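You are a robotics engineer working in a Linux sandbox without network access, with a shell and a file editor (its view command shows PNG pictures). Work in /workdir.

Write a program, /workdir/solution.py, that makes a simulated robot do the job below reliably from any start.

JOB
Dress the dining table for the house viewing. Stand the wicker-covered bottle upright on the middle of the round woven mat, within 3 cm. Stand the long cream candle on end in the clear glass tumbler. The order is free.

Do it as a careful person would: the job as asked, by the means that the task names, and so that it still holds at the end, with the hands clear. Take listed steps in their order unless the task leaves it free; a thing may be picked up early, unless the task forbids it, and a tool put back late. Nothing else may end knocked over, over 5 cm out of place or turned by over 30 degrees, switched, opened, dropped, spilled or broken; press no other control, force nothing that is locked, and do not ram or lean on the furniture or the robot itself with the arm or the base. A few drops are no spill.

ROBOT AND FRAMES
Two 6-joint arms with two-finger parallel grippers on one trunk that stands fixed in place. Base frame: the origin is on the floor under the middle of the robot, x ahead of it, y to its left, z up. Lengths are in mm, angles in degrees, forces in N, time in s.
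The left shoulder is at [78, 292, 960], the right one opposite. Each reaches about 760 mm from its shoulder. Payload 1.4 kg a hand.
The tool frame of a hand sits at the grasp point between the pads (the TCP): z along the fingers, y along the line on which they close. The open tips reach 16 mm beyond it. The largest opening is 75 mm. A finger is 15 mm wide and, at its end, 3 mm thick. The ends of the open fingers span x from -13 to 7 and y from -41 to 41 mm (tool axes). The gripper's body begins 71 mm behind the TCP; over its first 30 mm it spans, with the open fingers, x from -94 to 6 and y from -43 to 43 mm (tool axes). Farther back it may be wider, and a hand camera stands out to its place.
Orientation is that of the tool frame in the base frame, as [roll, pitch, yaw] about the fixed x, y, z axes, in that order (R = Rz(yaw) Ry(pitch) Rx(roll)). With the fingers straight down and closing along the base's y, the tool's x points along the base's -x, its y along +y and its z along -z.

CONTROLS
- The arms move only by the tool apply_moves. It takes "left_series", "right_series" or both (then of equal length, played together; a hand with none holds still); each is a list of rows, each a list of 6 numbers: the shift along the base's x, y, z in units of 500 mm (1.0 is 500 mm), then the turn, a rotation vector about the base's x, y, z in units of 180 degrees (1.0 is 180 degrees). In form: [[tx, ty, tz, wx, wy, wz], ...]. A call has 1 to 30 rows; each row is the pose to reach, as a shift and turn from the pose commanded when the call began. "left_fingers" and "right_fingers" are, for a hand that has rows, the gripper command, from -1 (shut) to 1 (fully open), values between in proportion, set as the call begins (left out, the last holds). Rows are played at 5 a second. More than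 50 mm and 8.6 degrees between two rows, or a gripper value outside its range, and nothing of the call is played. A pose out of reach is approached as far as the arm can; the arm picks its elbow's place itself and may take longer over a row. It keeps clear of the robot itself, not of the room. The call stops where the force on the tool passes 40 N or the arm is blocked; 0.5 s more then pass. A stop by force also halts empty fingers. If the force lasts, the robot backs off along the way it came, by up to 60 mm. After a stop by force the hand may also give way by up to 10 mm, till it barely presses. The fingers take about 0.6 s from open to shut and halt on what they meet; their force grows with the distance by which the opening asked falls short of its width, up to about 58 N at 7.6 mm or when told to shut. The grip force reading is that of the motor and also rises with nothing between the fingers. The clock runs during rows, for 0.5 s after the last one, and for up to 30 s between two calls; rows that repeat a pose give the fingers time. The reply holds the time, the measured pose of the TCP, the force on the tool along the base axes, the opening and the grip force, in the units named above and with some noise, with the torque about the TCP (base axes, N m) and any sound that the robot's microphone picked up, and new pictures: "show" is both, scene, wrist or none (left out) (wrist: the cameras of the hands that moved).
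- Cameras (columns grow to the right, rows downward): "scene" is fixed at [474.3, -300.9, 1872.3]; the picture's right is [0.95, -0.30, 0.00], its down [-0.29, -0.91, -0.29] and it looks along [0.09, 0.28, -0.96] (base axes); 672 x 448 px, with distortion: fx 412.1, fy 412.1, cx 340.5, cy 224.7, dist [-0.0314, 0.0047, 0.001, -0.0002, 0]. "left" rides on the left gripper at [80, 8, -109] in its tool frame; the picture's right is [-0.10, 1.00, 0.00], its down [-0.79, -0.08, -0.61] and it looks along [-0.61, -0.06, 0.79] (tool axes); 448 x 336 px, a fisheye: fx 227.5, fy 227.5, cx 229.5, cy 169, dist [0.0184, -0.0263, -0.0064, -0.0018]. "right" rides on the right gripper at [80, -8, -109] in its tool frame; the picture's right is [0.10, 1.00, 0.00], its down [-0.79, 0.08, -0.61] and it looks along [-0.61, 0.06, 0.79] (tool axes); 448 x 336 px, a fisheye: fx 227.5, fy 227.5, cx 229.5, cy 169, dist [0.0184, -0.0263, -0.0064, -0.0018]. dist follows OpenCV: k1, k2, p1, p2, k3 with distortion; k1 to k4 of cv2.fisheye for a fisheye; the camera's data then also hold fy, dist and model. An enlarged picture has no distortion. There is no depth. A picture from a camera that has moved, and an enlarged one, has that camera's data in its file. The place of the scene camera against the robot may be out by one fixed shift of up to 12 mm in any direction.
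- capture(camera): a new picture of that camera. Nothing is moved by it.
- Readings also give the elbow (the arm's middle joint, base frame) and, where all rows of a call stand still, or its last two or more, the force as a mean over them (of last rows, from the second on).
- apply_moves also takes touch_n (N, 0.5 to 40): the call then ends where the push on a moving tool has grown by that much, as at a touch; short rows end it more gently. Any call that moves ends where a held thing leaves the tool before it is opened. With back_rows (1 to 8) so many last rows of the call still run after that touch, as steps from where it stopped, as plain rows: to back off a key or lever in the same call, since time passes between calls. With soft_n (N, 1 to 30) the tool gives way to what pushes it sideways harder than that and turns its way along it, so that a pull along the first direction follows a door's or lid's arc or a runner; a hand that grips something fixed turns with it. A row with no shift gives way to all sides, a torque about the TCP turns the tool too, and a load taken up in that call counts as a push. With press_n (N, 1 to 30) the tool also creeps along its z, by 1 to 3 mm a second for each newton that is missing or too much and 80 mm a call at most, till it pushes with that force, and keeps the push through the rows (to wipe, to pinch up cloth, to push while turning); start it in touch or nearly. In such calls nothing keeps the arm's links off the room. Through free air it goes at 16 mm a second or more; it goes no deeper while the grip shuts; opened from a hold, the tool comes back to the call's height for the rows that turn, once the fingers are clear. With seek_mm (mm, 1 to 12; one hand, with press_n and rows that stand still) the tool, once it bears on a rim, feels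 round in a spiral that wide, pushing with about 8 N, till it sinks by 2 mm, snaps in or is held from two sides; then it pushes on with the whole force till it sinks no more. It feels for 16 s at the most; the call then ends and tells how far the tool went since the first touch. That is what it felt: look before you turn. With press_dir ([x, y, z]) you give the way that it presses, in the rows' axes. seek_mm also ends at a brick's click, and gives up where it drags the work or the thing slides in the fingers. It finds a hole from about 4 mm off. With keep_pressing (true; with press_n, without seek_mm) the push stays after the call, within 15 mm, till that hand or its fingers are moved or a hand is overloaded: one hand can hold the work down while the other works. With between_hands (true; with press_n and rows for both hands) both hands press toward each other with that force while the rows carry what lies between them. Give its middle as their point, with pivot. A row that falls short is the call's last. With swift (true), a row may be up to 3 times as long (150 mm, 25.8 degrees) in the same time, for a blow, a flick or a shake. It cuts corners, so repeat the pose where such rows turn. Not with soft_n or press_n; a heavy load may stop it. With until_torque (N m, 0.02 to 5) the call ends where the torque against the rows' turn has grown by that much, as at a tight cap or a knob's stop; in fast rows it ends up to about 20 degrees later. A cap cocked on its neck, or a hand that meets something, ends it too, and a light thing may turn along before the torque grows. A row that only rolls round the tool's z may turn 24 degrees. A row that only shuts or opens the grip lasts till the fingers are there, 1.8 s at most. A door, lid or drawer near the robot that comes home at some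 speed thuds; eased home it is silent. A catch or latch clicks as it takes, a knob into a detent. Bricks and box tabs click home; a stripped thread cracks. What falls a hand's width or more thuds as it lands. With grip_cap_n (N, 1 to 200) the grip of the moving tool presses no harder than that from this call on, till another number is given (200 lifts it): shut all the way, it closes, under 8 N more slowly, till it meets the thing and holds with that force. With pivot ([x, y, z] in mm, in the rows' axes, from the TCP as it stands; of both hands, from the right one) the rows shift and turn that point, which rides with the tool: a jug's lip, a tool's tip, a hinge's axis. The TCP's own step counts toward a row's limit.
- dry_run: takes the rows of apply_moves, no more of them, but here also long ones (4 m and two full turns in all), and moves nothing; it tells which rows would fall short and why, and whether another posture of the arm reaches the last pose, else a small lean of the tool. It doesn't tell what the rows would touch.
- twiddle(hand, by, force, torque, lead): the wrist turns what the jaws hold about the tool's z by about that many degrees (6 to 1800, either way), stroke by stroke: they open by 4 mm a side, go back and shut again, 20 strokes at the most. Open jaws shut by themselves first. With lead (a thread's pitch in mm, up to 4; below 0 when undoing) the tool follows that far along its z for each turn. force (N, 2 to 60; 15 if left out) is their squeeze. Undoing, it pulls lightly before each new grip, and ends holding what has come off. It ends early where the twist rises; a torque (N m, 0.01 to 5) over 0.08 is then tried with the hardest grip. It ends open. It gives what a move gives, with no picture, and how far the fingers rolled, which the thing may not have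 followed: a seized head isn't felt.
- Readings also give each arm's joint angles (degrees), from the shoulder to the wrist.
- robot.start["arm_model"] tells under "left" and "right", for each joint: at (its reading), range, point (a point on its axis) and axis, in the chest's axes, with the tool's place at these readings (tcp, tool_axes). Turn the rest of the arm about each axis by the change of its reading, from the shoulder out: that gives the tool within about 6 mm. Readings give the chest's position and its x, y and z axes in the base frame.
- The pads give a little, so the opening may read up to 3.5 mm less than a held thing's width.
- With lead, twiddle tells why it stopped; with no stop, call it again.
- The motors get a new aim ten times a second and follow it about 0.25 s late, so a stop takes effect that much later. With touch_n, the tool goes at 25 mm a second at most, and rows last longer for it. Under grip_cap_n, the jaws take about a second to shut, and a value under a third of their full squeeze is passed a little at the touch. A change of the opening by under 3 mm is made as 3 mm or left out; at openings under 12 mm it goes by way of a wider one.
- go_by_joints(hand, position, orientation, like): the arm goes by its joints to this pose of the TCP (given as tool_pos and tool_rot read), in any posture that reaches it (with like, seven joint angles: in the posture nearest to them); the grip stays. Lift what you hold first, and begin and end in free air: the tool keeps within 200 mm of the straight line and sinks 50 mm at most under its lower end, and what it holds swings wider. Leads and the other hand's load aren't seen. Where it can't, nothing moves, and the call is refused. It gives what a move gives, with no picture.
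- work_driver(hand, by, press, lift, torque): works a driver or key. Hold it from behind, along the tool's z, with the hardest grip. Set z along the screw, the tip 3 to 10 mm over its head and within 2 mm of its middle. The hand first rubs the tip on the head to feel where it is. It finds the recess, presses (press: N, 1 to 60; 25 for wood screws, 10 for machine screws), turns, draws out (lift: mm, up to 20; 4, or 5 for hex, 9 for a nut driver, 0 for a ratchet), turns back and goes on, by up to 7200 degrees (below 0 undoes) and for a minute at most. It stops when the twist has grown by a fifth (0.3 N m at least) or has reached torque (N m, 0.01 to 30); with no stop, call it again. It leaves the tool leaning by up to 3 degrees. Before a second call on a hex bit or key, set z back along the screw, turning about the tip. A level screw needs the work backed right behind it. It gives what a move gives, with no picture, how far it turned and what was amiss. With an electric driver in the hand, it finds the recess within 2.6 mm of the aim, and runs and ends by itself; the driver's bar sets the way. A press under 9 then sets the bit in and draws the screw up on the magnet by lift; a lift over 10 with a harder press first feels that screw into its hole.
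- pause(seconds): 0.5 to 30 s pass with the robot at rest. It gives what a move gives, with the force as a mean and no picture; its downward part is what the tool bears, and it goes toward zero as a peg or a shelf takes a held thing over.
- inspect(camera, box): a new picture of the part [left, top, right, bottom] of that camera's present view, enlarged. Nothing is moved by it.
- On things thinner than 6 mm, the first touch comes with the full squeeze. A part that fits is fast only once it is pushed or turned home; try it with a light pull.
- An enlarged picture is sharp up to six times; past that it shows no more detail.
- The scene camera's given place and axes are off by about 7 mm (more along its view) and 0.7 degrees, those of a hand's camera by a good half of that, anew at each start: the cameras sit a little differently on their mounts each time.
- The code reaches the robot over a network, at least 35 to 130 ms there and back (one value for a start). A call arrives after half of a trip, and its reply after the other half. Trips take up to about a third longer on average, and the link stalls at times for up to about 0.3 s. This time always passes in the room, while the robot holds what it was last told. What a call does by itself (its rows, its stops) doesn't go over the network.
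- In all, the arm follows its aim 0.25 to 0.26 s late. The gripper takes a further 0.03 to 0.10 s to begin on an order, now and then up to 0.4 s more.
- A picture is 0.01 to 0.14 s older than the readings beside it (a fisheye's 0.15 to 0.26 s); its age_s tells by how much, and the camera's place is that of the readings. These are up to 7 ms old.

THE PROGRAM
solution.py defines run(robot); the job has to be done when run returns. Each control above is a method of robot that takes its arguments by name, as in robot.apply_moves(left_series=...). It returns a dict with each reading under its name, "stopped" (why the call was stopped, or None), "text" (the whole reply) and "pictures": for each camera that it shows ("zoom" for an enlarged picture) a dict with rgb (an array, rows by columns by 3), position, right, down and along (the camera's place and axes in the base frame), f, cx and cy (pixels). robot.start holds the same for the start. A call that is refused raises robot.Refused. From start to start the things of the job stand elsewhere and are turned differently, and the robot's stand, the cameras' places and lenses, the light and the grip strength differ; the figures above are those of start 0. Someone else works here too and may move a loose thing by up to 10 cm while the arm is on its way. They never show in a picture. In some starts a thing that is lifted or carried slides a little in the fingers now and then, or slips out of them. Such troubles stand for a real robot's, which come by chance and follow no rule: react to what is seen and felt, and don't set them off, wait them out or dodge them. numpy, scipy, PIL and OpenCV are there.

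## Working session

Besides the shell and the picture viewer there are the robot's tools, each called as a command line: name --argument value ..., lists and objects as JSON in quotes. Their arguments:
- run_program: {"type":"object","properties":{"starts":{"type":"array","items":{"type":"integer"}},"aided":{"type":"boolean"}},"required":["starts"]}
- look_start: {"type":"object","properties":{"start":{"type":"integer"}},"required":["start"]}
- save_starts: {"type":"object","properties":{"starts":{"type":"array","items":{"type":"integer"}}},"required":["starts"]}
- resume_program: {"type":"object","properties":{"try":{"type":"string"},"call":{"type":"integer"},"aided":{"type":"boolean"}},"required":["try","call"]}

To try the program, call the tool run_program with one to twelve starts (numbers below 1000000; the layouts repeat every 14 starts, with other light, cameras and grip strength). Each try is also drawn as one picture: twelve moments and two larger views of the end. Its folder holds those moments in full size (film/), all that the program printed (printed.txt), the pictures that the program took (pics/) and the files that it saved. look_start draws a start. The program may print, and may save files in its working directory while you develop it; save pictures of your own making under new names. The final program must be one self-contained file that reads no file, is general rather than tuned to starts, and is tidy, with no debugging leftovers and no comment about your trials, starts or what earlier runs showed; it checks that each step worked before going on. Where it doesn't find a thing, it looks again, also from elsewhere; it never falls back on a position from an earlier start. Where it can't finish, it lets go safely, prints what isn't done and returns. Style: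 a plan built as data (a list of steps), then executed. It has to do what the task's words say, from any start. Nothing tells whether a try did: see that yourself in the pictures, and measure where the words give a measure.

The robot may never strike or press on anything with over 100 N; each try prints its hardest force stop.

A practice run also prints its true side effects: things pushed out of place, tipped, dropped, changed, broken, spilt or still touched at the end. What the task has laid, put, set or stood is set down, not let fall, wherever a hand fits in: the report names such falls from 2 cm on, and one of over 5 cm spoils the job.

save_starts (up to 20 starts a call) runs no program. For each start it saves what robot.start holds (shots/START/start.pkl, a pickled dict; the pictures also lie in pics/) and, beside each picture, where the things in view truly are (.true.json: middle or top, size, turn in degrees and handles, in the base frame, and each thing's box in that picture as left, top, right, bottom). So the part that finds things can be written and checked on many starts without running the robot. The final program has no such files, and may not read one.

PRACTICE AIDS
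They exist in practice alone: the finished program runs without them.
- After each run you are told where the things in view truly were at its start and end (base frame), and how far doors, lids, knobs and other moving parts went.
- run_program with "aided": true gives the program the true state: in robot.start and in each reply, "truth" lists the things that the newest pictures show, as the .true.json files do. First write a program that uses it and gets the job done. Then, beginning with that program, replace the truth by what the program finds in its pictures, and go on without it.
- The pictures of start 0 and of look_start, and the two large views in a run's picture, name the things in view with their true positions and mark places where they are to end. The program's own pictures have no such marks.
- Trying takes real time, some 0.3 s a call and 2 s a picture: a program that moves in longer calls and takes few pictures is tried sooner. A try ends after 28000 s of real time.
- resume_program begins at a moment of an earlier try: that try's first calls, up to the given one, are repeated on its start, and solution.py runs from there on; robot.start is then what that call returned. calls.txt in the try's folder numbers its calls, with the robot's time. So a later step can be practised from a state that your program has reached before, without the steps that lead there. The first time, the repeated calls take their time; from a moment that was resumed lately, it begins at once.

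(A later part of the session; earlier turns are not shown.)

```bash
cd /workdir; ls; ls dev dev/src runs; wc -l dev/src/*; cat dev/build.sh; cat dev/wrap.py
```

```text
__pycache__
dev
pics
runs
shots
solution.py
start0
dev:
_x.py
build.sh
e1.py
e10.py
e2.py
e3.py
e4.py
e5.py
e6.py
e7.py
e8.py
e9.py
lg.py
lib0.py
m1.png
m2.png
m3.png
model.py
montage.py
src
t.py
t2.py
tf.py
tf2.py
th.py
tn.py
tv.py
v.py
wrap.py

dev/src:
00_head.py
10_kin.py
20_vision.py
30_arm.py
40_plan.py
50_job.py

runs:
002_start4
003_start4
004_start5
005_start5
006_start5
007_start5
008_start11
008_start19
008_start6
009_start6
010_start6
011_start0
011_start11
011_start5
012_start11
013_start11
013_start5
014_start9
019_start0
019_start1
019_start10
019_start11
019_start31
019_start62
019_start83
019_start9
020_start1
020_start9
021_start0
021_start10
021_start11
021_start12
021_start2
021_start20
021_start31
021_start43
021_start5
021_start55
021_start7
021_start93
022_start13
023_start2
024_start1
025_start55
026_start31
  111 dev/src/00_head.py
  118 dev/src/10_kin.py
  335 dev/src/20_vision.py
  101 dev/src/30_arm.py
  133 dev/src/40_plan.py
  387 dev/src/50_job.py
 1185 total
#!/bin/bash
# usage: build.sh final | dev [CHEAT]
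cd /workdir
if [ "$1" = final ]; then cat dev/src/*.py | grep -v '#dev$' > solution.py
else (cat dev/src/*.py; echo "CHEAT = ${2:-0}"; cat dev/wrap.py $3) > solution.py; fi
python -m py_compile solution.py && wc -l solution.py

# ================= development wrapper
import pickle, time
np.set_printoptions(suppress=True, linewidth=200, precision=1)
DEV = {"truth": {}, "n": 0, "log": [], "t": 0}
def fmt(x):
    if isinstance(x, tuple): return "(" + " ".join(fmt(y) for y in x) + ")"
    if isinstance(x, (float, np.floating)): return "%.2f" % x
    return str(x)
import builtins
NOTES = []
def note(*a): NOTES.append("   #%d t%.0f " % (DEV["n"], DEV["t"]) + " ".join(fmt(x) for x in a))
def print(*a):
    line = " ".join(map(str, a)); NOTES.append(line)
    if not line.startswith(("reach", "pick", "lay the candle where", "hold", "lower", "set", "let go", "grip")): builtins.print(line[:110])
def T(name):
    return next((t for k, t in DEV["truth"].items() if name in k), None)
class Spy:
    def __init__(s, robot):
        s.robot, s.Refused, s.start = robot, robot.Refused, robot.start; s.see(robot.start); s.shown = {}
    def see(s, r):
        DEV["t"] = r.get("time", DEV["t"])
        for t in r.get("truth") or []: DEV["truth"][t["name"]] = t
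    def __getattr__(s, name):
        def call(**k):
            r = getattr(s.robot, name)(**k); DEV["n"] += 1; s.see(r)
            if r.get("stopped"): note("STOPPED", r["stopped"][:150])
            if name == "capture":
                for key in ("candle", "demi", "tumbler", "seagrass"):
                    t = T(key)
                    if t:
                        now = (*t["centre"], t["yaw"] * (abs(t["tilt"]) < 80), t["tilt"])
                        if key not in s.shown or np.abs(np.subtract(now, s.shown[key])).max() > 1.5:
                            s.shown[key] = now; note("      TRUE", key, t["centre"], t["yaw"], t["tilt"], t["foot_top_z"])
            DEV["last"] = {k: v for k, v in r.items() if k not in ("pictures", "truth", "text")}
            return r
        return call
def true_candle():
    t = T("candle"); axis = mix(heading(t["yaw"]), UP, np.array(float(t["tilt"])))
    return Candle(np.array(t["centre"]) - 120 * axis, axis)
_fit_upright = fit_upright_candle
def fit_upright_candle(view, guess, *a):
    if not CHEAT: return _fit_upright(view, guess, *a)
    c = true_candle(); job = DEV["job"]
    rim = job.places.get("tumbler", guess.foot)
    return Candle(c.foot + flat(rim - T("tumbler")["centre"]), c.axis), float(c.axis[2] > 0.5)
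def logged(name):
    inner = globals()[name]
    def outer(view, *a):
        out = inner(view, *a)
        DEV["fits"].append((name, DEV["n"], view.picture, plain(a), plain(out), dict(DEV["truth"]), DEV["last"]))
        return out
    globals()[name] = outer
def plain(x): return tuple(plain(y) for y in x) if isinstance(x, tuple) else x
_View = View
class View(_View):
    def __init__(s, picture): super().__init__(picture); s.picture = dict(picture)
DEV["fits"] = []
for _name in ("fit_upright_candle", "fit_near_candle", "fit_neck"): logged(_name)
_Job = Job
class Job(_Job):
    def __init__(s, robot): DEV["job"] = s; super().__init__(robot)
_run = run
def run(robot):
    try: _run(Spy(robot))
    finally: 
        for f in DEV["fits"]:
            if isinstance(f[2]["rgb"], np.ndarray) and f[2]["rgb"].ndim == 3: f[2]["rgb"] = cv2.imencode(".png", f[2]["rgb"])[1].tobytes()
        open("notes.txt", "w").write("\n".join(NOTES) + "\n")
        pickle.dump(DEV["fits"], open("log.pkl", "wb"))
```

```bash
cd /workdir; cat dev/src/00_head.py dev/src/10_kin.py
```

```text
"""Stand the candle in the tumbler and the wicker bottle on the middle of the round mat.

Lengths are in mm and angles in degrees, in the robot's base frame.
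"""
from collections import namedtuple
from itertools import product

import cv2
import numpy as np
from scipy.spatial import ConvexHull
from scipy.spatial.transform import Rotation

# The things of the job.
TABLE_Z = 750.0
MAT_RADIUS, MAT_Z = 190.0, 762.0
TUMBLER_RADIUS, TUMBLER_RIM_Z, TUMBLER_FLOOR_Z = 38.5, 842.0, 762.0
CANDLE_LENGTH, CANDLE_RADIUS = 234.0, 10.0
CANDLE_PROFILE = ((0, 8.0), (15, 10.3), (120, 8.8), (215, 6.3), (234, 4.0))  # from the foot, radius
BASKET_RADIUS, BASKET_HEIGHT = 85.0, 165.0
BOTTLE_WEIGHT = 13.0  # N
STOPPER_RADIUS, BOTTLE_HEIGHT, NECK_HEIGHT = 20.0, 278.0, 232.0
NECK_PROFILE = ((-45, 60.0), (-34, 43.0), (-23.5, 26.5), (-9.5, 18.0), (7, 16.8), (22, 18.5), (34, 18.7), (38, 19.2),
                (43.5, 17.5))  # above the grip, radius
HANDLE_PATH = ((31, 248), (44, 242), (56, 236), (66, 225), (76, 206), (81, 194))  # from the axis, height
LABEL_PLACE, LABEL_RADIUS = (53.7, 189.3), 18.0  # as above
LABEL_TURN, LABEL_SLOPE = -38.0, 47.5  # from the handle, from level
COLLAR_RADIUS, COLLAR_CANE, COLLAR_RISE = 21.7, 3.6, 14.7

UP = np.array([0.0, 0.0, 1.0])


# ---------------------------------------------------------------- geometry

def vec(x, y, z):
    return np.stack(np.broadcast_arrays(x, y, z), -1).astype(float)


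def norm(v):
    return np.linalg.norm(v, axis=-1)


def unit(v):
    return v / (norm(v)[..., None] + 1e-12)


def dot(a, b):
    return np.sum(a * b, -1)


def flat(v):
    return v * [1.0, 1.0, 0.0]


def sin(angle):
    return np.sin(np.radians(angle))


def cos(angle):
    return np.cos(np.radians(angle))


def atan(y, x):
    return np.degrees(np.arctan2(y, x))


def wrap(angle):
    return (angle + 180.0) % 360.0 - 180.0


def heading(azimuth):
    return vec(cos(azimuth), sin(azimuth), 0.0)


def azimuth_of(v):
    return atan(v[..., 1], v[..., 0])


def mix(a, b, angle):
    """The direction that lies `angle` from a toward b, which is square to a."""
    return a * cos(angle)[..., None] + b * sin(angle)[..., None]


def turn(axis, angle):
    return Rotation.from_rotvec(unit(axis) * np.radians(angle)).as_matrix()


def frame(x, z):
    x, z = np.broadcast_arrays(x, z)
    return np.stack([x, np.cross(z, x), z], -1)


def aim(azimuth, dip):
    """Tool axes that point along `azimuth`, `dip` below level, with the hand camera underneath."""
    return frame(mix(heading(azimuth), -UP, dip + 90.0), mix(heading(azimuth), -UP, dip))


def maximise(score, start, spread, rounds=14, tries=240):
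    """Cross-entropy search; `score` rates a batch of parameter rows."""
    rng = np.random.default_rng(0)
    mean, cov = np.array(start, float), np.diag(np.square(spread)).astype(float)
    best, best_score = mean, -np.inf
    for _ in range(rounds):
        rows = rng.multivariate_normal(mean, cov, tries)
        rows[0], rows[1] = mean, best
        scores = score(rows)
        elite = rows[np.argsort(-scores)[:tries // 8]]
        best, best_score = elite[0], scores.max()
        cov = 0.3 * cov + 0.7 * (elite - mean).T @ (elite - mean) / len(elite)
        mean = elite.mean(0)
    return best, float(best_score)


# ---------------------------------------------------------------- the arm's shape

JOINTS = [0, 1, 3, 4, 5, 6]
WRIST_BALL, CAMERA_BALL = 8, 9
STIFFNESS = np.array([80.0, 80.0, 80.0, 18.0, 10.0, 10.0])  # N m per radian


class Chain:
    """An arm's kinematics; all methods take batches."""

    def __init__(self, model, chest):
        points, axes, at = np.array(model["point"]) + chest, np.array(model["axis"]), model["at"]
        self.base = vec(points[0, 0], points[0, 1], points[1, 2])
        self.offset = norm(flat(points[1] - points[0]))
        self.upper, self.fore = norm(points[3] - points[1]), norm(points[4] - points[3])
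        self.neck = abs(dot(points[5] - points[4], np.cross(axes[4], axes[5])))
        wrist = points[5] + axes[5] * dot(points[6] - points[5], axes[5])
        self.tool = np.array(model["tool_axes"]) @ (np.array(model["tcp"]) + chest - wrist)
        fore = points[4] - points[3]
        self.bend = at[1] + at[3] - atan(dot(fore, np.cross(axes[1], UP)), fore[2])
        self.sign = axes[0, 2]
        self.low, self.high = np.array(model["range"], float)[JOINTS].T
        self.low[2] = self.bend + 11.0  # short of the stretched elbow

    def joints(self, position, axes):
        """Joint angles for a tool pose; NaN out of reach."""
        wrist = position - axes @ self.tool - self.base
        azimuth = azimuth_of(wrist)
        out, x, z = heading(azimuth), axes[..., 0], axes[..., 2]
        pitch = atan(dot(z, out), z[..., 2]) % 360.0
        swing = np.degrees(np.arcsin(np.clip(dot(z, heading(azimuth + 90.0)), -1, 1)))
        r = norm(flat(wrist)) - self.offset - self.neck * sin(pitch)
        h = wrist[..., 2] - self.neck * cos(pitch)
        c = (r * r + h * h - self.upper ** 2 - self.fore ** 2) / (2 * self.upper * self.fore)
        elbow = np.degrees(np.arccos(np.where(np.abs(c) < 0.98, c, np.nan)))
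        shoulder = atan(r, h) - atan(self.fore * sin(elbow), self.upper + self.fore * cos(elbow))
        unrolled = mix(UP, out, pitch + 90.0)
        roll = atan(dot(np.cross(unrolled, x), z), dot(unrolled, x))
        return np.stack([self.sign * azimuth, shoulder, elbow + self.bend, pitch - shoulder - elbow - self.bend,
                         90.0 - self.sign * swing, self.sign * roll], -1)

    def links(self, q):
        """Shoulder, elbow, the two wrist joints and the TCP, with the tool's axes."""
        q1, q2, q3, q4, q5, q6 = np.moveaxis(q, -1, 0)
        out, left = heading(self.sign * q1), heading(self.sign * q1 + 90.0)
        shoulder = self.base + self.offset * out
        elbow = shoulder + self.upper * mix(UP, out, q2)
        knuckle = elbow + self.fore * mix(UP, out, q2 + q3 - self.bend)
        along = mix(UP, out, q2 + q3 + q4)
        wrist = knuckle + self.neck * along
        z = mix(along, left, self.sign * (90.0 - q5))
        unrolled = mix(UP, out, q2 + q3 + q4 + 90.0)
        axes = frame(mix(unrolled, np.cross(z, unrolled), self.sign * q6), z)
        return shoulder, elbow, knuckle, wrist, wrist + axes @ self.tool, axes

    def pose(self, q):
        return self.links(q)[-2:]

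    def margin(self, q):
        """Degrees left to the nearest joint limit."""
        return np.nan_to_num(np.minimum(q - self.low, self.high - q).min(-1), nan=-180.0)

    def sag(self, q, weight):
        """By how much the soft joints must be led to bear a weight at the TCP."""
        rise = self.pose(q[..., None, :] + 0.1 * np.eye(6))[0][..., 2] - self.pose(q)[0][..., None, 2]
        return np.degrees(weight * rise / np.radians(0.1) / 1000.0 / STIFFNESS)

    def balls(self, q, hand):
        """Centres and radii of balls that cover the arm; `hand` has rows x, y, z, radius in the tool frame."""
        shoulder, elbow, knuckle, wrist, tcp, axes = self.links(q)
        arm = [a + (b - a) * t for a, b in ((shoulder, elbow), (elbow, knuckle)) for t in (0.25, 0.5, 0.75, 1.0)]
        centres = np.concatenate([np.stack(arm + [wrist], -2),
                                  tcp[..., None, :] + hand[:, :3] @ np.swapaxes(axes, -1, -2)], -2)
        return centres, np.concatenate([np.full(len(arm) + 1, 42.0), hand[:, 3]])


def hand_balls(opening, fingertips=True):
    """Balls that cover the gripper and its camera, in the tool frame."""
    balls = [(92, 0, -120, 24), (50, 0, -130, 14), (-44, 0, -125, 36)]
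    balls += [(x, y, -84, 15) for x, y in product((-80, -44, -8), (-32, 0, 32))]
    fingers = [(-4, 6, -26, 11), (-29, 6, -26, 11), (-6, 18, -54, 14), (-30, 18, -54, 14), (-54, 16, -56, 14)]
    fingers += [(0, 2, 10, 7), (-8, 3, -4, 12)] * fingertips
    balls += [(x, side * (opening / 2 + y), z, r) for (x, y, z, r), side in product(fingers, (1, -1))]
    return np.array(balls, float)


def clearance(centres, radii, posts):
    """The least gap between the balls and the table top or upright posts (x, y, radius, top)."""
    gap = centres[..., 2] - TABLE_Z
    for x, y, radius, top in posts:
        aside, above = np.hypot(centres[..., 0] - x, centres[..., 1] - y) - radius, centres[..., 2] - top
        gap = np.minimum(gap, np.hypot(np.maximum(aside, 0), np.maximum(above, 0))
                         + np.minimum(np.maximum(aside, above), 0))
    return np.nan_to_num((gap - radii).min(-1), nan=-999.0)


def route(chain, start, goal, hand, posts):
    """Joint angles from start to goal by way of two stations that keep the arm clear of the posts."""
    t = np.linspace(0.0, 1.0, 9)[1:, None]

    def stations(rows):
        vias = start + (goal - start) * [[1 / 3], [2 / 3]] + rows.reshape(-1, 2, 6)
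        return np.concatenate([np.tile(start, (len(rows), 1, 1)), vias, np.tile(goal, (len(rows), 1, 1))], 1)

    def score(rows):
        stops = stations(rows)
        q = (stops[:, :-1, None] + np.diff(stops, axis=1)[:, :, None] * t).reshape(len(rows), -1, 6)
        centres, radii = chain.balls(q, hand)
        moves = norm(np.diff(centres, axis=1)).mean(-1)
        crowding = np.square(np.maximum(60.0 - clearance(centres, radii, posts), 0.0) / 15.0)
        strain = np.maximum(10.0 - chain.margin(q), 0.0) + np.maximum(40.0 - q[..., 2], 0.0)
        inward = np.maximum(70.0 - dot(centres[..., WRIST_BALL, :] - chain.base, heading(chain.sign * q[..., 0])), 0.0)
        cost = (moves * (1.0 + crowding[:, 1:])).sum(-1) + 10 * (crowding + strain + inward).sum(-1)
        return -cost - norm(np.diff(stops, axis=1)).sum(-1)

    return stations(maximise(score, np.zeros(12), np.full(12, 14.0), 12, 128)[0][None])[0]
```

```bash
cd /workdir; cat dev/src/20_vision.py
```

```text
# ---------------------------------------------------------------- seeing

# Colour measures: weights on the logarithms of red, green and blue.
LIGHT = np.array([0.3, 0.4, 0.3])
YELLOW = np.array([-0.5, 1.0, -0.5])
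GREEN = np.array([-1.0, 1.0, 0.0])
PALE = np.array([-1.0, 0.0, 1.0])
WAX = np.array([-0.5, 0.5, 0.75])
WICKER = np.array([1.0, 0.5, -1.0])
GLASS = GREEN - 0.7 * LIGHT

Candle = namedtuple("Candle", "foot axis")
Bottle = namedtuple("Bottle", "base handle")
Neck = namedtuple("Neck", "point up")


class View:
    """A picture with its camera."""

    def __init__(self, picture):
        self.position = np.array(picture["position"], float)
        self.axes = np.array([picture["right"], picture["down"], picture["along"]], float)
        self.focal = np.array([picture["f"], picture.get("fy", picture["f"])], float)
        self.centre = np.array([picture["cx"], picture["cy"]], float)
        self.dist, self.fisheye = picture.get("dist"), picture.get("model") == "fisheye"
        self.rgb = np.asarray(picture["rgb"])
        self.logs = np.log(cv2.GaussianBlur(self.rgb.astype(np.float32), (0, 0), 0.6) + 10.0)

    def project(self, points):
        x, y, z = np.moveaxis((points - self.position) @ self.axes.T, -1, 0)
        if self.fisheye:
            r = np.hypot(x, y) + 1e-9
            t = np.minimum(np.arctan2(r, z), 1.3)
            gain = t * np.polyval([*self.dist[::-1], 1.0], t * t) / r
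            u, v = x * gain, y * gain
        else:
            u, v = x / np.maximum(z, 1.0), y / np.maximum(z, 1.0)
            if self.dist is not None:
                k1, k2, p1, p2, k3 = self.dist
                r2 = np.minimum(u * u + v * v, 3.0)
                gain = np.polyval([k3, k2, k1, 1.0], r2)
                u, v = (u * gain + 2 * p1 * u * v + p2 * (r2 + 2 * u * u),
                        v * gain + 2 * p2 * u * v + p1 * (r2 + 2 * v * v))
        return self.centre + self.focal * np.stack([u, v], -1)

    def colour(self, points):
        """The log colour at which the points are seen; NaN outside the picture."""
        pixels = self.project(points).astype(np.float32)
        seen = cv2.remap(self.logs, pixels.reshape(-1, pixels.shape[-2], 2), None, cv2.INTER_LINEAR,
                         borderMode=cv2.BORDER_CONSTANT, borderValue=(np.nan,) * 3)
        return seen.reshape(*pixels.shape[:-1], 3)

    def step(self, points, outward, measure, widths, cap, unseen=0.0):
        """By how much a measure falls across an outline, from -1 to 1 at each of its points."""
        falls = [(self.colour(points - w * outward) - self.colour(points + w * outward)) @ measure for w in widths]
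        return np.nan_to_num(np.tanh(np.array(falls) / cap), nan=unseen).mean(0)

    def box(self, points):
        """The part of the picture that holds the points."""
        pixels = self.project(points)
        size = np.array(self.rgb.shape[1::-1], float)
        half = np.minimum(np.ptp(pixels, axis=0).max(), size) / 2
        middle = np.clip((pixels.min(0) + pixels.max(0)) / 2, half, size - half)
        return [*map(float, middle - half), *map(float, middle + half)]


class Plan:
    """A level grid over the robot's end of the table, on which pictures are searched."""

    def __init__(self, cell):
        self.cell = cell
        self.x, self.y = np.arange(160.0, 900.0, cell)[:, None], np.arange(-660.0, 720.0, cell)[None, :]

    def of(self, view, z):
        return view.colour(vec(self.x, self.y, z))

    def ring(self, layer, inner, outer):
        """The mean of a layer between two radii round every cell."""
        offsets = np.arange(-int(outer / self.cell) - 1, int(outer / self.cell) + 2) * self.cell
        r = np.hypot(offsets[:, None], offsets[None, :])
        kernel = np.clip(np.minimum(r - inner, outer - r) / self.cell + 0.5, 0, 1)
        layer = np.nan_to_num(layer, nan=np.nanmedian(layer)).astype(np.float32)
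        return cv2.filter2D(layer, -1, kernel / kernel.sum(), borderType=cv2.BORDER_REPLICATE)

    def away_from(self, point):
        return np.hypot(self.x - point[0], self.y - point[1])

    def peaks(self, score, count, z):
        score = np.nan_to_num(score, nan=-np.inf)
        for _ in range(count):
            i, j = np.unravel_index(np.argmax(score), score.shape)
            point = vec(self.x[i, 0], self.y[0, j], z)
            yield point, (i, j)
            score = np.where(self.away_from(point) < 60, -np.inf, score)


def shifted(layer, di, dj):
    return cv2.warpAffine(layer, np.array([[1, 0, -dj], [0, 1, -di]], float), layer.shape[1::-1],
                          borderMode=cv2.BORDER_REPLICATE)


def guess_mats(view):
    plan = Plan(4.0)
    yellow = plan.of(view, MAT_Z) @ YELLOW
    inside = plan.ring(yellow, MAT_RADIUS - 25, MAT_RADIUS - 5)
    return [p for p, _ in plan.peaks(inside - plan.ring(yellow, MAT_RADIUS + 5, MAT_RADIUS + 25), 2, MAT_Z)]


def fit_mat(view, guess):
    """The mat's middle, from its yellow rim."""
    outward = heading(np.arange(0.0, 360.0, 2.5))

    def score(rows):
        rim = vec(rows[:, :1], rows[:, 1:2], MAT_Z - 2) + rows[:, 2:, None] * outward
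        return view.step(rim, outward, YELLOW, (3, 8), 0.1).mean(-1)

    (x, y, radius), quality = maximise(score, [*guess[:2], MAT_RADIUS], [7, 7, 3], 10, 120)
    return vec(x, y, MAT_Z), quality * (abs(radius - MAT_RADIUS) < 12)


def guess_tumblers(view):
    """Places with a thin dark ring at the height of the tumbler's rim."""
    plan = Plan(2.0)
    light = np.nan_to_num(plan.of(view, TUMBLER_RIM_Z) @ LIGHT, nan=3.0).astype(np.float32)
    arcs = []
    for angle in np.arange(0.0, 180.0, 7.5):
        di, dj = heading(angle)[:2] / plan.cell
        smooth = (light + shifted(light, -3 * dj, 3 * di) + shifted(light, 3 * dj, -3 * di)) / 3
        line = np.minimum(shifted(smooth, 6 * di, 6 * dj), shifted(smooth, -6 * di, -6 * dj)) - smooth
        line = np.clip(line, -0.08, 0.08)
        arcs += [shifted(line, r * di, r * dj) for r in (TUMBLER_RADIUS, -TUMBLER_RADIUS)]
    return [p for p, _ in plan.peaks(np.mean(arcs, 0), 4, TUMBLER_RIM_Z)]


def fit_tumbler(view, guess):
    """The middle of the tumbler's rim."""
    outward = heading(np.arange(0.0, 360.0, 5.0))

    def score(rows):
        rim = vec(rows[:, :1], rows[:, 1:2], TUMBLER_RIM_Z) + rows[:, 2:, None] * outward
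        line, inside, outside = (view.colour(rim + w * outward) @ LIGHT for w in (0, -4, 4))
        return np.nan_to_num(np.tanh((np.minimum(inside, outside) - line) / 0.1)).mean(-1)

    (x, y, radius), quality = maximise(score, [*guess[:2], TUMBLER_RADIUS], [4, 4, 0.7], 10, 160)
    return vec(x, y, TUMBLER_RIM_Z), quality * (abs(radius - TUMBLER_RADIUS) < 3)


def guess_bottles(view):
    """Places with a green stopper over dark glass in a ring of wicker."""
    plan = Plan(3.0)
    stopper = plan.of(view, TABLE_Z + BOTTLE_HEIGHT)
    shoulder, basket = plan.of(view, TABLE_Z + BASKET_HEIGHT + 25), plan.of(view, TABLE_Z + BASKET_HEIGHT)
    green = np.minimum(stopper @ GREEN, stopper @ YELLOW - 0.1)
    score = (2 * plan.ring(green, -9, 17) + plan.ring(shoulder @ GREEN, 30, 60)
             - plan.ring(basket @ GREEN, BASKET_RADIUS - 10, BASKET_RADIUS))
    return [p for p, _ in plan.peaks(score, 3, TABLE_Z)]


def fit_bottle(view, guess):
    """The upright bottle's base and the azimuth of its handle."""
    outward = heading(np.arange(0.0, 360.0, 7.5))

    def score(rows):
        base = vec(rows[:, :1], rows[:, 1:], guess[2])
        stopper = base + (BOTTLE_HEIGHT - 6) * UP + STOPPER_RADIUS * outward
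        basket = base + (BASKET_HEIGHT + 5) * UP + (BASKET_RADIUS - 12) * outward
        return (0.7 * view.step(stopper, outward, GREEN, (1.5, 4), 0.15)
                + 0.3 * view.step(basket, outward, -WICKER, (7,), 0.5)).mean(-1)

    (x, y), quality = maximise(score, guess[:2], [5, 5], 8, 100)
    base = vec(x, y, guess[2])
    return Bottle(base, handle_azimuth(view, base)), quality


def handle_azimuth(view, base):
    """Which way the handle points, told by its cane and by the round label next to it."""
    azimuths = np.arange(0.0, 360.0, 3.0)[:, None]
    reach, height = np.transpose(HANDLE_PATH)
    path = base + reach[:, None] * heading(azimuths) + height[:, None] * UP
    side = unit(np.cross(np.gradient(path, axis=1), path - view.position))
    cane = np.mean([view.colour(path + w * side) for w in (-2, 2)], 0) @ WICKER
    beside = np.maximum(*[view.colour(path + w * side) @ WICKER for w in (-11, 11)])
    out = heading(azimuths + LABEL_TURN)
    label = base + LABEL_PLACE[0] * out + LABEL_PLACE[1] * UP
    outward = mix(mix(out, -UP, LABEL_SLOPE), np.cross(UP, out), np.arange(0.0, 360.0, 22.5))
    edge = view.step(label + LABEL_RADIUS * outward, outward, WICKER, (5,), 0.6)
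    facing = np.clip(dot(mix(UP, out, LABEL_SLOPE), unit(view.position - label))[:, 0] / 0.3 - 1.5, 0, 1)
    seen = np.nan_to_num(np.tanh((cane - beside) / 0.5)).mean(-1) + 2 * facing * (edge.mean(-1) - 0.4)
    return azimuths[np.argmax(seen), 0]


def candle_outline(view, foot, axis):
    """Points round the candle as the camera sees it, with the outward direction at each."""
    foot, axis = foot[:, None], axis[:, None]
    along = np.linspace(5.0, CANDLE_LENGTH - 5.0, 28)
    middle = foot + along[:, None] * axis
    side = unit(np.cross(axis, middle - view.position))
    radius = np.interp(along, *np.transpose(CANDLE_PROFILE))[:, None]
    points, outward = [middle + radius * side, middle - radius * side], [side, -side]
    for (at, r), sign, end in ((CANDLE_PROFILE[0], -1, 0), (CANDLE_PROFILE[-1], 1, -1)):
        across = side[:, end, None]
        beyond = np.cross(across, axis)
        beyond = beyond * np.sign(dot(beyond, foot - view.position) * dot(axis, foot - view.position))[..., None]
        rim = mix(-sign * beyond, across, np.linspace(-60.0, 60.0, 7))
        onward = unit(np.cross(across, foot - view.position))
        onward = onward * np.sign(dot(onward, axis))[..., None] * sign
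        points.append(foot + at * axis + r * rim)
        outward.append(mix(onward, across, np.linspace(-40.0, 40.0, 7)))
    return np.concatenate(points, 1), np.concatenate(outward, 1)


def guess_candles(view):
    """Long pale streaks at the height of the table top."""
    plan = Plan(3.0)
    seen = np.nan_to_num(plan.of(view, TABLE_Z + 12), nan=3.0)
    layers = [(seen @ measure).astype(np.float32) for measure in (LIGHT, PALE)]
    angles, scores = np.arange(0.0, 180.0, 4.0), []
    for angle in angles:
        di, dj = heading(angle + 90)[:2] * 18 / plan.cell
        streak = np.minimum(*[gain * (layer - np.maximum(shifted(layer, di, dj), shifted(layer, -di, -dj)))
                              for gain, layer in zip((1, 2), layers)])
        kernel = np.zeros((81, 81), np.float32)
        ends = [np.round(40 + s * heading(angle)[1::-1] * CANDLE_LENGTH / 2 / plan.cell) for s in (1, -1)]
        cv2.line(kernel, *[tuple(map(int, end)) for end in ends], 1.0, 2)
        scores.append(cv2.filter2D(np.clip(streak, -0.1, 0.4), -1, kernel / kernel.sum()))
    guesses = []
    for middle, cell in plan.peaks(np.max(scores, 0), 2, TABLE_Z + 10):
        axis = heading(angles[np.argmax(scores, 0)[cell]])
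        guesses.append(Candle(middle - axis * CANDLE_LENGTH / 2, axis))
    return guesses


def fit_lying_candle(view, guess):
    """The lying candle; its taper tells the foot from the wick."""
    middle = guess.foot + guess.axis * CANDLE_LENGTH / 2
    across = np.cross(UP, guess.axis)

    def pose(rows):
        axis = heading(rows[:, 2])
        return middle + rows[:, :1] * guess.axis + rows[:, 1:2] * across - axis * CANDLE_LENGTH / 2, axis

    def score(rows):
        return view.step(*candle_outline(view, *pose(rows)), WAX, (1.5, 4), 0.5).mean(-1)

    fits = [maximise(score, [0, 0, azimuth_of(guess.axis) + flip], [10, 4, 2], 12, 120) for flip in (0, 180)]
    row, quality = max(fits, key=lambda fit: fit[1])
    foot, axis = pose(row[None])
    return Candle(foot[0], axis[0]), quality


def fit_near_candle(view, guess, widely=False):
    """The lying candle as a hand camera sees it, whose own height and lean are unsure."""
    middle = guess.foot + guess.axis * CANDLE_LENGTH / 2
    axes = np.array([guess.axis, np.cross(UP, guess.axis), UP])

    def pose(rows):
        axis = mix(mix(axes[0], axes[1], rows[:, 3]), UP, rows[:, 4])
        return middle + rows[:, :3] @ axes - axis * CANDLE_LENGTH / 2, axis

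    def score(rows, widths=(1.0, 2.5)):
        edges = view.step(*candle_outline(view, *pose(rows)), WAX, widths, 0.4, unseen=0.4)
        return edges.mean(-1) - 0.0006 * rows[:, 4] ** 2 - 0.00004 * rows[:, 2] ** 2

    start = np.zeros(5)
    if widely:
        grid = np.array(list(product(range(-100, 101, 20), range(-110, 111, 5), [0], range(-20, 21, 4), [0])), float)
        start = grid[np.argmax(score(grid, (5.0,)))]
    start = maximise(lambda rows: score(rows, (2.5, 5.0)), start, [12, 4, 10, 3, 2], 10)[0]
    row, quality = maximise(score, start, [6, 1.5, 6, 1, 2], 14)
    foot, axis = pose(row[None])
    axis = unit(flat(axis[0]))
    return Candle(middle + row[:3] @ axes - axis * CANDLE_LENGTH / 2, axis), quality


def fit_upright_candle(view, guess):
    return guess, 1.0


def neck_outline(view, neck, up):
    """Points round the bottle's neck, shoulder and stopper as the camera sees these."""
    neck, up = neck[:, None], up[:, None]
    heights = np.concatenate([np.linspace(-36.0, 4.0, 14), np.linspace(25.0, 42.0, 8)])
    profile = np.transpose(NECK_PROFILE)
    radius = np.interp(heights, *profile)
    slope = (np.interp(heights + 2, *profile) - np.interp(heights - 2, *profile)) / 4
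    middle = neck + heights[:, None] * up
    rise = dot(view.position - middle, up)
    toward = view.position - middle - rise[..., None] * up
    graze = np.degrees(np.arccos(np.clip((radius + slope * rise) / norm(toward), -1, 1)))
    toward = unit(toward)
    points, outward = [], []
    for sign in (1, -1):
        radial = mix(toward, np.cross(up, toward), sign * graze)
        points.append(middle + radius[:, None] * radial)
        outward.append(unit(radial - slope[:, None] * up))
    top_edge = toward[:, -1:] * np.where(rise[:, -1:, None] > 0, -1.0, 1.0)
    radial = mix(top_edge, np.cross(up, top_edge), np.linspace(-65.0, 65.0, 16))
    points.append(neck + NECK_PROFILE[-1][0] * up + NECK_PROFILE[-1][1] * radial)
    outward.append(unit(up + 0.5 * radial))
    return np.concatenate(points, 1), np.concatenate(outward, 1)


def collar_outline(view, neck, up):
    """Points round the near half of the wicker ring on the bottle's neck."""
    centre, up = (neck + COLLAR_RISE * up)[:, None], up[:, None]
    across = unit(np.cross(up, view.position - centre))
    toward = np.cross(across, up)
    rounds = np.concatenate([np.linspace(-105.0, -75.0, 7), np.linspace(-65.0, 65.0, 10), np.linspace(75.0, 105.0, 7),
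                             np.linspace(-45.0, 45.0, 8)])
    middle = centre + COLLAR_RADIUS * mix(toward, across, rounds)
    outward = unit(np.cross(view.position - middle, mix(toward, across, rounds + 90.0)))
    outward[:, -8:] *= -1
    return middle + COLLAR_CANE * outward, outward


def fit_neck(view, guess, widely=False):
    """The point on the bottle's axis where its neck is gripped, as a hand camera sees it."""
    ahead = unit(guess - view.position)
    across = unit(np.cross(UP, ahead))
    axes = np.array([ahead, across, np.cross(ahead, across)])

    def score(rows, widths=(0.8, 2.0)):
        pose = guess + rows[:, :3] @ axes, unit(UP + np.radians(rows[:, 3:]) @ axes[:2])
        return (0.6 * view.step(*neck_outline(view, *pose), GLASS, widths, 0.3).mean(-1)
                + 0.4 * view.step(*collar_outline(view, *pose), -PALE, widths, 0.25).mean(-1)
                - 0.0002 * np.square(rows[:, 3:]).sum(-1))

    start = np.zeros(5)
    if widely:
        grid = np.array(list(product(range(-75, 76, 25), range(-120, 121, 6), range(-60, 61, 6), [0], [0])), float)
        start = grid[np.argmax(score(grid, (4.0,)))]
    start = maximise(lambda rows: score(rows, (2.0, 4.0)), start, [12, 3, 3, 3, 3], 8)[0]
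    row, quality = maximise(score, start, [6, 1, 1, 3, 2], 14)
    return Neck(guess + row[:3] @ axes, unit(UP + np.radians(row[3:]) @ axes[:2])), quality
```

```bash
cd /workdir; cat dev/src/30_arm.py dev/src/40_plan.py
```

```text
# ---------------------------------------------------------------- moving

class Trouble(Exception):
    """A step did not work out."""


def angle_between(a, b):
    return np.degrees(Rotation.from_matrix(a @ np.swapaxes(b, -1, -2)).magnitude())


class Arm:
    """One arm; it keeps track of its commanded pose, from which the robot counts all rows."""

    def __init__(self, job, side):
        self.job, self.side = job, side
        self.chain = Chain(job.readings["arm_model"][side], np.array(job.readings["chest position"]))
        self.commanded = self.position, self.axes

    def read(self, name):
        return np.array(self.job.readings[f"{self.side}_{name}"], float)

    @property
    def position(self):
        return self.read("tool_pos")

    @property
    def axes(self):
        return Rotation.from_euler("xyz", self.read("tool_rot"), degrees=True).as_matrix()

    @property
    def q(self):
        return self.read("joint angles")[JOINTS]

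    @property
    def opening(self):
        return float(self.read("opening"))

    def play(self, poses, opening=None):
        """Go through the poses, one a row."""
        positions, axes = (np.array(part) for part in zip(*poses))
        if len(poses) > 1 and self.chain.margin(self.chain.joints(positions, axes))[-1] < 0:
            raise Trouble(f"a pose is out of the {self.side} arm's reach")
        for first in range(0, len(poses), 30):
            part = slice(first, first + 30)
            turns = Rotation.from_matrix(axes[part] @ self.commanded[1].T).as_rotvec() / np.pi
            orders = {f"{self.side}_series": np.hstack([(positions[part] - self.commanded[0]) / 500, turns]).tolist()}
            if opening is not None:
                orders[f"{self.side}_fingers"] = float(np.clip(opening / 37.5 - 1.0, -1.0, 1.0))
            self.job.readings = self.job.robot.apply_moves(**orders)
            self.commanded = positions[part][-1], axes[part][-1]
            if self.job.readings["stopped"] or norm(self.position - self.commanded[0]) > 45:
                self.commanded = self.position, self.axes
                raise Trouble(self.job.readings["stopped"] or f"the {self.side} arm fell short")

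    def line(self, position, axes=None, pace=20.0, opening=None):
        """Go straight, by `pace` mm a row."""
        start, start_axes = self.commanded
        spin = Rotation.from_matrix((start_axes if axes is None else axes) @ start_axes.T).as_rotvec()
        rows = int(max(norm(position - start) / pace, np.degrees(norm(spin)) / min(6.0, pace / 2))) + 1
        self.play([(start + (position - start) * t, Rotation.from_rotvec(spin * t).as_matrix() @ start_axes)
                   for t in np.minimum(np.arange(1, rows + 2) / rows, 1.0)], opening)

    def shift(self, by, pace=20.0, opening=None):
        self.line(self.commanded[0] + by, pace=pace, opening=opening)

    def reach(self, position, axes, pace=10.0, within=2.0, rounds=3):
        """Bring the measured pose to the given one, making up for what the joints lag."""
        for _ in range(rounds):
            if norm(position - self.position) < within and angle_between(axes, self.axes) < within / 2:
                return
            self.line(self.commanded[0] + position - self.position, axes @ self.axes.T @ self.commanded[1], pace)

    def fingers(self, opening, rows=5):
        self.play([self.commanded] * rows, opening)

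    def sink(self, free, limit):
        """Go down by `free`, then feel on till the hand stops following, and take the push off again."""
        self.shift(-free * UP, pace=8.0)
        heights = [self.position[2]]
        while len(heights) < 4 or heights[-4] - heights[-1] > 3.5:
            if 4.0 * len(heights) > limit:
                raise Trouble(f"the {self.side} hand met nothing on its way down")
            self.play([(self.commanded[0] - 4.0 * UP, self.commanded[1])])
            heights.append(self.position[2])
        self.shift((12.0 + heights[-1] - heights[-4]) * UP)

    def travel(self, goal, posts, load=(), opening=None, pace=35.0):
        """Go to joint angles through free air; `load` holds balls that cover a held thing."""
        if self.chain.margin(goal) < 0:
            raise Trouble(f"a pose is out of the {self.side} arm's reach")
        if norm(self.position - self.commanded[0]) > 14 or angle_between(self.axes, self.commanded[1]) > 4:
            self.commanded = self.position, self.axes
        hand = np.vstack([hand_balls(max(self.opening, opening or 0.0)), np.reshape(load, (-1, 4))])
        stops = route(self.chain, self.chain.joints(*self.commanded), goal, hand, posts)
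        path = np.concatenate([np.linspace(a, b, 200) for a, b in zip(stops, stops[1:])])
        positions, axes = self.chain.pose(path)
        effort = np.maximum(norm(np.diff(positions, axis=0)) / pace, angle_between(axes[1:], axes[:-1]) / 6.5).cumsum()
        rows = np.searchsorted(effort, np.linspace(0.0, effort[-1], int(effort[-1]) + 2)[1:-1])
        self.play([(positions[i + 1], axes[i + 1]) for i in [*rows, -2, -2]], opening)


# ---------------------------------------------------------------- choosing poses

# A hold on the candle: how far from its foot, with the hand camera toward the foot (1) or the wick (-1),
# by how much the fingers lean toward the foot, and by how much sideways while the candle lies.
Grip = namedtuple("Grip", "along flip lean roll")
STANDING_GRIPS = np.array(list(product((135, 150, 165), (1, -1), (10, 17, 24), (0,))), float)
LAYING_GRIPS = np.array(list(product((75, 105, 135), (1, -1), range(-48, 49, 12), (0, 9, -9, 18, -18, 27, -27))), float)
CANDLE_OPENING, FULL_OPENING = 52.0, 75.0
PICK_RISE, PLACE_RISE, RETREAT = 95.0, 135.0, 60.0
NECK_DIP, NECK_STANDOFF = 10.0, 55.0
LOOKOUT_DIP, LOOKOUT_RISE = 25.0, 95.0
EASY = 12.0


def as_grip(rows):
    return Grip(*np.moveaxis(rows, -1, 0))


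def grip_pose(grip, candle, inward):
    """The tool pose that holds the candle; `inward` is square to the candle and points from the hand to it."""
    along, flip, lean = (np.asarray(part) for part in grip[:3])
    return (candle.foot + along[..., None] * candle.axis - 9.0 * inward,
            frame(flip[..., None] * mix(inward, -candle.axis, lean + 90.0), mix(inward, -candle.axis, lean)))


def lying_pose(grip, candle):
    side = unit(np.cross(candle.axis, UP))
    return grip_pose(grip, candle, mix(np.cross(candle.axis, side), side, np.asarray(grip.roll)))


def standing_pose(grip, rim, azimuth):
    return grip_pose(grip, Candle(flat(rim) + TUMBLER_FLOOR_Z * UP, UP), heading(azimuth))


def candle_balls(grip):
    """Balls that cover the held candle, in the tool frame."""
    position, axes = grip_pose(grip, Candle(np.zeros(3), UP), heading(0.0))
    centres = (np.linspace(0.0, CANDLE_LENGTH, 9)[:, None] * UP - position) @ axes
    return np.column_stack([centres, np.full(len(centres), 12.0)])


def ease(chain, pose, shifts, hand, posts):
    """The least room, in degrees to a joint's limit or mm to a collision, at a pose moved by each shift."""
    rooms = []
    for shift in shifts:
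        q = chain.joints(pose[0] + shift, pose[1])
        centres, radii = chain.balls(q, hand)
        off_trunk = np.nan_to_num(norm(flat(centres[..., CAMERA_BALL, :] - chain.base))) - 105.0
        rooms += [chain.margin(q), clearance(centres, radii, posts), off_trunk]
    return np.min(rooms, 0)


def ease_lying(chain, grip, candle, posts):
    return ease(chain, lying_pose(grip, candle), (0.0, PICK_RISE * UP), hand_balls(CANDLE_OPENING, False), posts)


def choose_sides(chain, grips, rim, eye, posts):
    """For each grip: the best azimuth from which to stand the candle in the tumbler, and its ease.

    Azimuths from which the arm leaves the camera at `eye` a view of the candle's foot are preferred.
    """
    azimuths = azimuth_of(rim - chain.base) + np.arange(-80.0, 81.0, 5.0)
    pose = standing_pose(as_grip(grips[:, None]), rim, azimuths)
    rooms = ease(chain, pose, (0.0, PLACE_RISE * UP, -RETREAT * heading(azimuths)), hand_balls(CANDLE_OPENING), posts)
    centres, radii = chain.balls(chain.joints(*pose), hand_balls(18.0, False))
    foot = flat(rim) + TUMBLER_FLOOR_Z * UP
    view = np.nan_to_num((norm(np.cross(centres - foot, unit(eye - foot))) - radii).min(-1))
    best = np.argmax(3.0 * np.minimum(rooms, EASY + 3) + 0.2 * rooms + 0.5 * np.clip(view, -20.0, 30.0), -1)
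    return azimuths[best], rooms[np.arange(len(grips)), best]


def free_spots(places):
    """Candles that would lie flat, either wholly on the mat or beside it between things that stand on the table."""
    x, y, yaw = np.array(list(product(range(280, 660, 20), range(-420, 440, 20), range(0, 360, 15))), float).T
    points = vec(x, y, 0.0)[:, None] + np.linspace(-0.5, 0.5, 5)[:, None] * CANDLE_LENGTH * heading(yaw)[:, None]
    mat, rim, candle, bottle = (places[name] for name in ("mat", "tumbler", "candle", "bottle"))
    rings = ((mat, MAT_RADIUS), (rim, TUMBLER_RADIUS), (bottle.base, BASKET_RADIUS), (candle.foot, 10.0),
             (candle.foot + CANDLE_LENGTH * candle.axis, 10.0))
    hull = ConvexHull(np.vstack([(centre + r * heading(np.arange(0.0, 360.0, 30.0)))[:, :2] for centre, r in rings]))
    inside = -(points[..., :2] @ hull.equations[:, :2].T + hull.equations[:, 2]).max((-1, -2))
    off_mat, off_tumbler, off_bottle = (norm(flat(points - centre)) - r for centre, r in rings[:3])
    on_mat = -off_mat.max(-1)
    room = np.min([inside, np.maximum(on_mat, off_mat.min(-1)), off_tumbler.min(-1) - 20, off_bottle.min(-1) - 20], 0)
    feet = points[:, 0] + (np.where(on_mat > 0, MAT_Z, TABLE_Z) + CANDLE_RADIUS)[:, None] * UP
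    return Candle(feet[room > 15], heading(yaw[room > 15])), room[room > 15]


def choose_relaying(chain, places, standing_grips, posts):
    """Grips to take up the candle and to lay it down, and a spot from which a standing grip can take it."""
    candle, grip = places["candle"], as_grip(LAYING_GRIPS)
    rooms = ease_lying(chain, grip, candle, posts)
    merits = np.minimum(rooms, 20.0) - 0.3 * abs(grip.roll) - 0.03 * abs(grip.lean) - 0.05 * abs(grip.along - 105)
    spots, free = free_spots(places)
    onward = np.max([ease_lying(chain, as_grip(row), spots, posts) for row in standing_grips], 0)
    options = []
    for i, roll in product(np.argsort(-merits)[:6], (0.0, 16.0, -16.0)):
        grip = as_grip(LAYING_GRIPS[i])
        room = np.minimum(ease_lying(chain, grip._replace(roll=roll), spots, posts), onward)
        way = norm(spots.foot + grip.along * spots.axis - candle.foot - grip.along * candle.axis)
        worth = np.minimum(room, 20.0) + 0.15 * np.minimum(free, 50.0) - 0.005 * way - 0.1 * abs(roll)
        j = np.argmax(worth)
        if min(rooms[i], room[j]) > 3:
            options.append((merits[i] + worth[j], grip, grip._replace(roll=roll), Candle(spots.foot[j], spots.axis[j])))
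    return max(options, key=lambda option: option[0], default=None)


def neck_pose(neck, azimuth, back=0.0):
    return neck - back * heading(azimuth), aim(azimuth, NECK_DIP)


def lookout_pose(chain, neck, azimuth):
    """A pose above the stopper, as far back as is easy, from which the hand camera sees the bottle's neck."""
    positions = neck + LOOKOUT_RISE * UP - np.arange(130.0, 20.0, -20.0)[:, None] * heading(azimuth)
    axes = aim(azimuth, LOOKOUT_DIP)
    rooms = ease(chain, (positions, np.tile(axes, (len(positions), 1, 1))), (0.0,), hand_balls(FULL_OPENING), ())
    return positions[np.argmax(np.minimum(rooms, EASY + 6))], axes


def choose_neck_side(chain, bottle, mat, posts):
    """The merit and azimuth of the best way to the neck: the handle lies beyond it or between the fingers."""
    swings = np.arange(-70.0, 71.0, 2.0)
    azimuths = azimuth_of(bottle.base - chain.base) + swings
    neck, goal = bottle.base + NECK_HEIGHT * UP, mat + NECK_HEIGHT * UP
    pose = neck_pose(neck, azimuths)
    rooms = ease(chain, pose, (0.0, -NECK_STANDOFF * heading(azimuths)), hand_balls(FULL_OPENING), posts)
    for q in (chain.joints(*pose), chain.joints(*neck_pose(goal, azimuth_of(goal - chain.base)))):
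        rooms = np.minimum(rooms, chain.margin(q + chain.sag(q, BOTTLE_WEIGHT)))
    aside = abs(wrap(bottle.handle - azimuths))
    in_the_way = np.minimum(np.maximum(aside - 30.0, 0.0), np.maximum(175.0 - aside, 0.0) * 1.5)
    merits = 3.0 * np.minimum(rooms, EASY) - in_the_way - 0.25 * abs(swings) - 0.01 * norm(neck - chain.base)
    best = np.argmax(merits)
    return (merits[best] if rooms[best] > 0 else -np.inf), azimuths[best]
```

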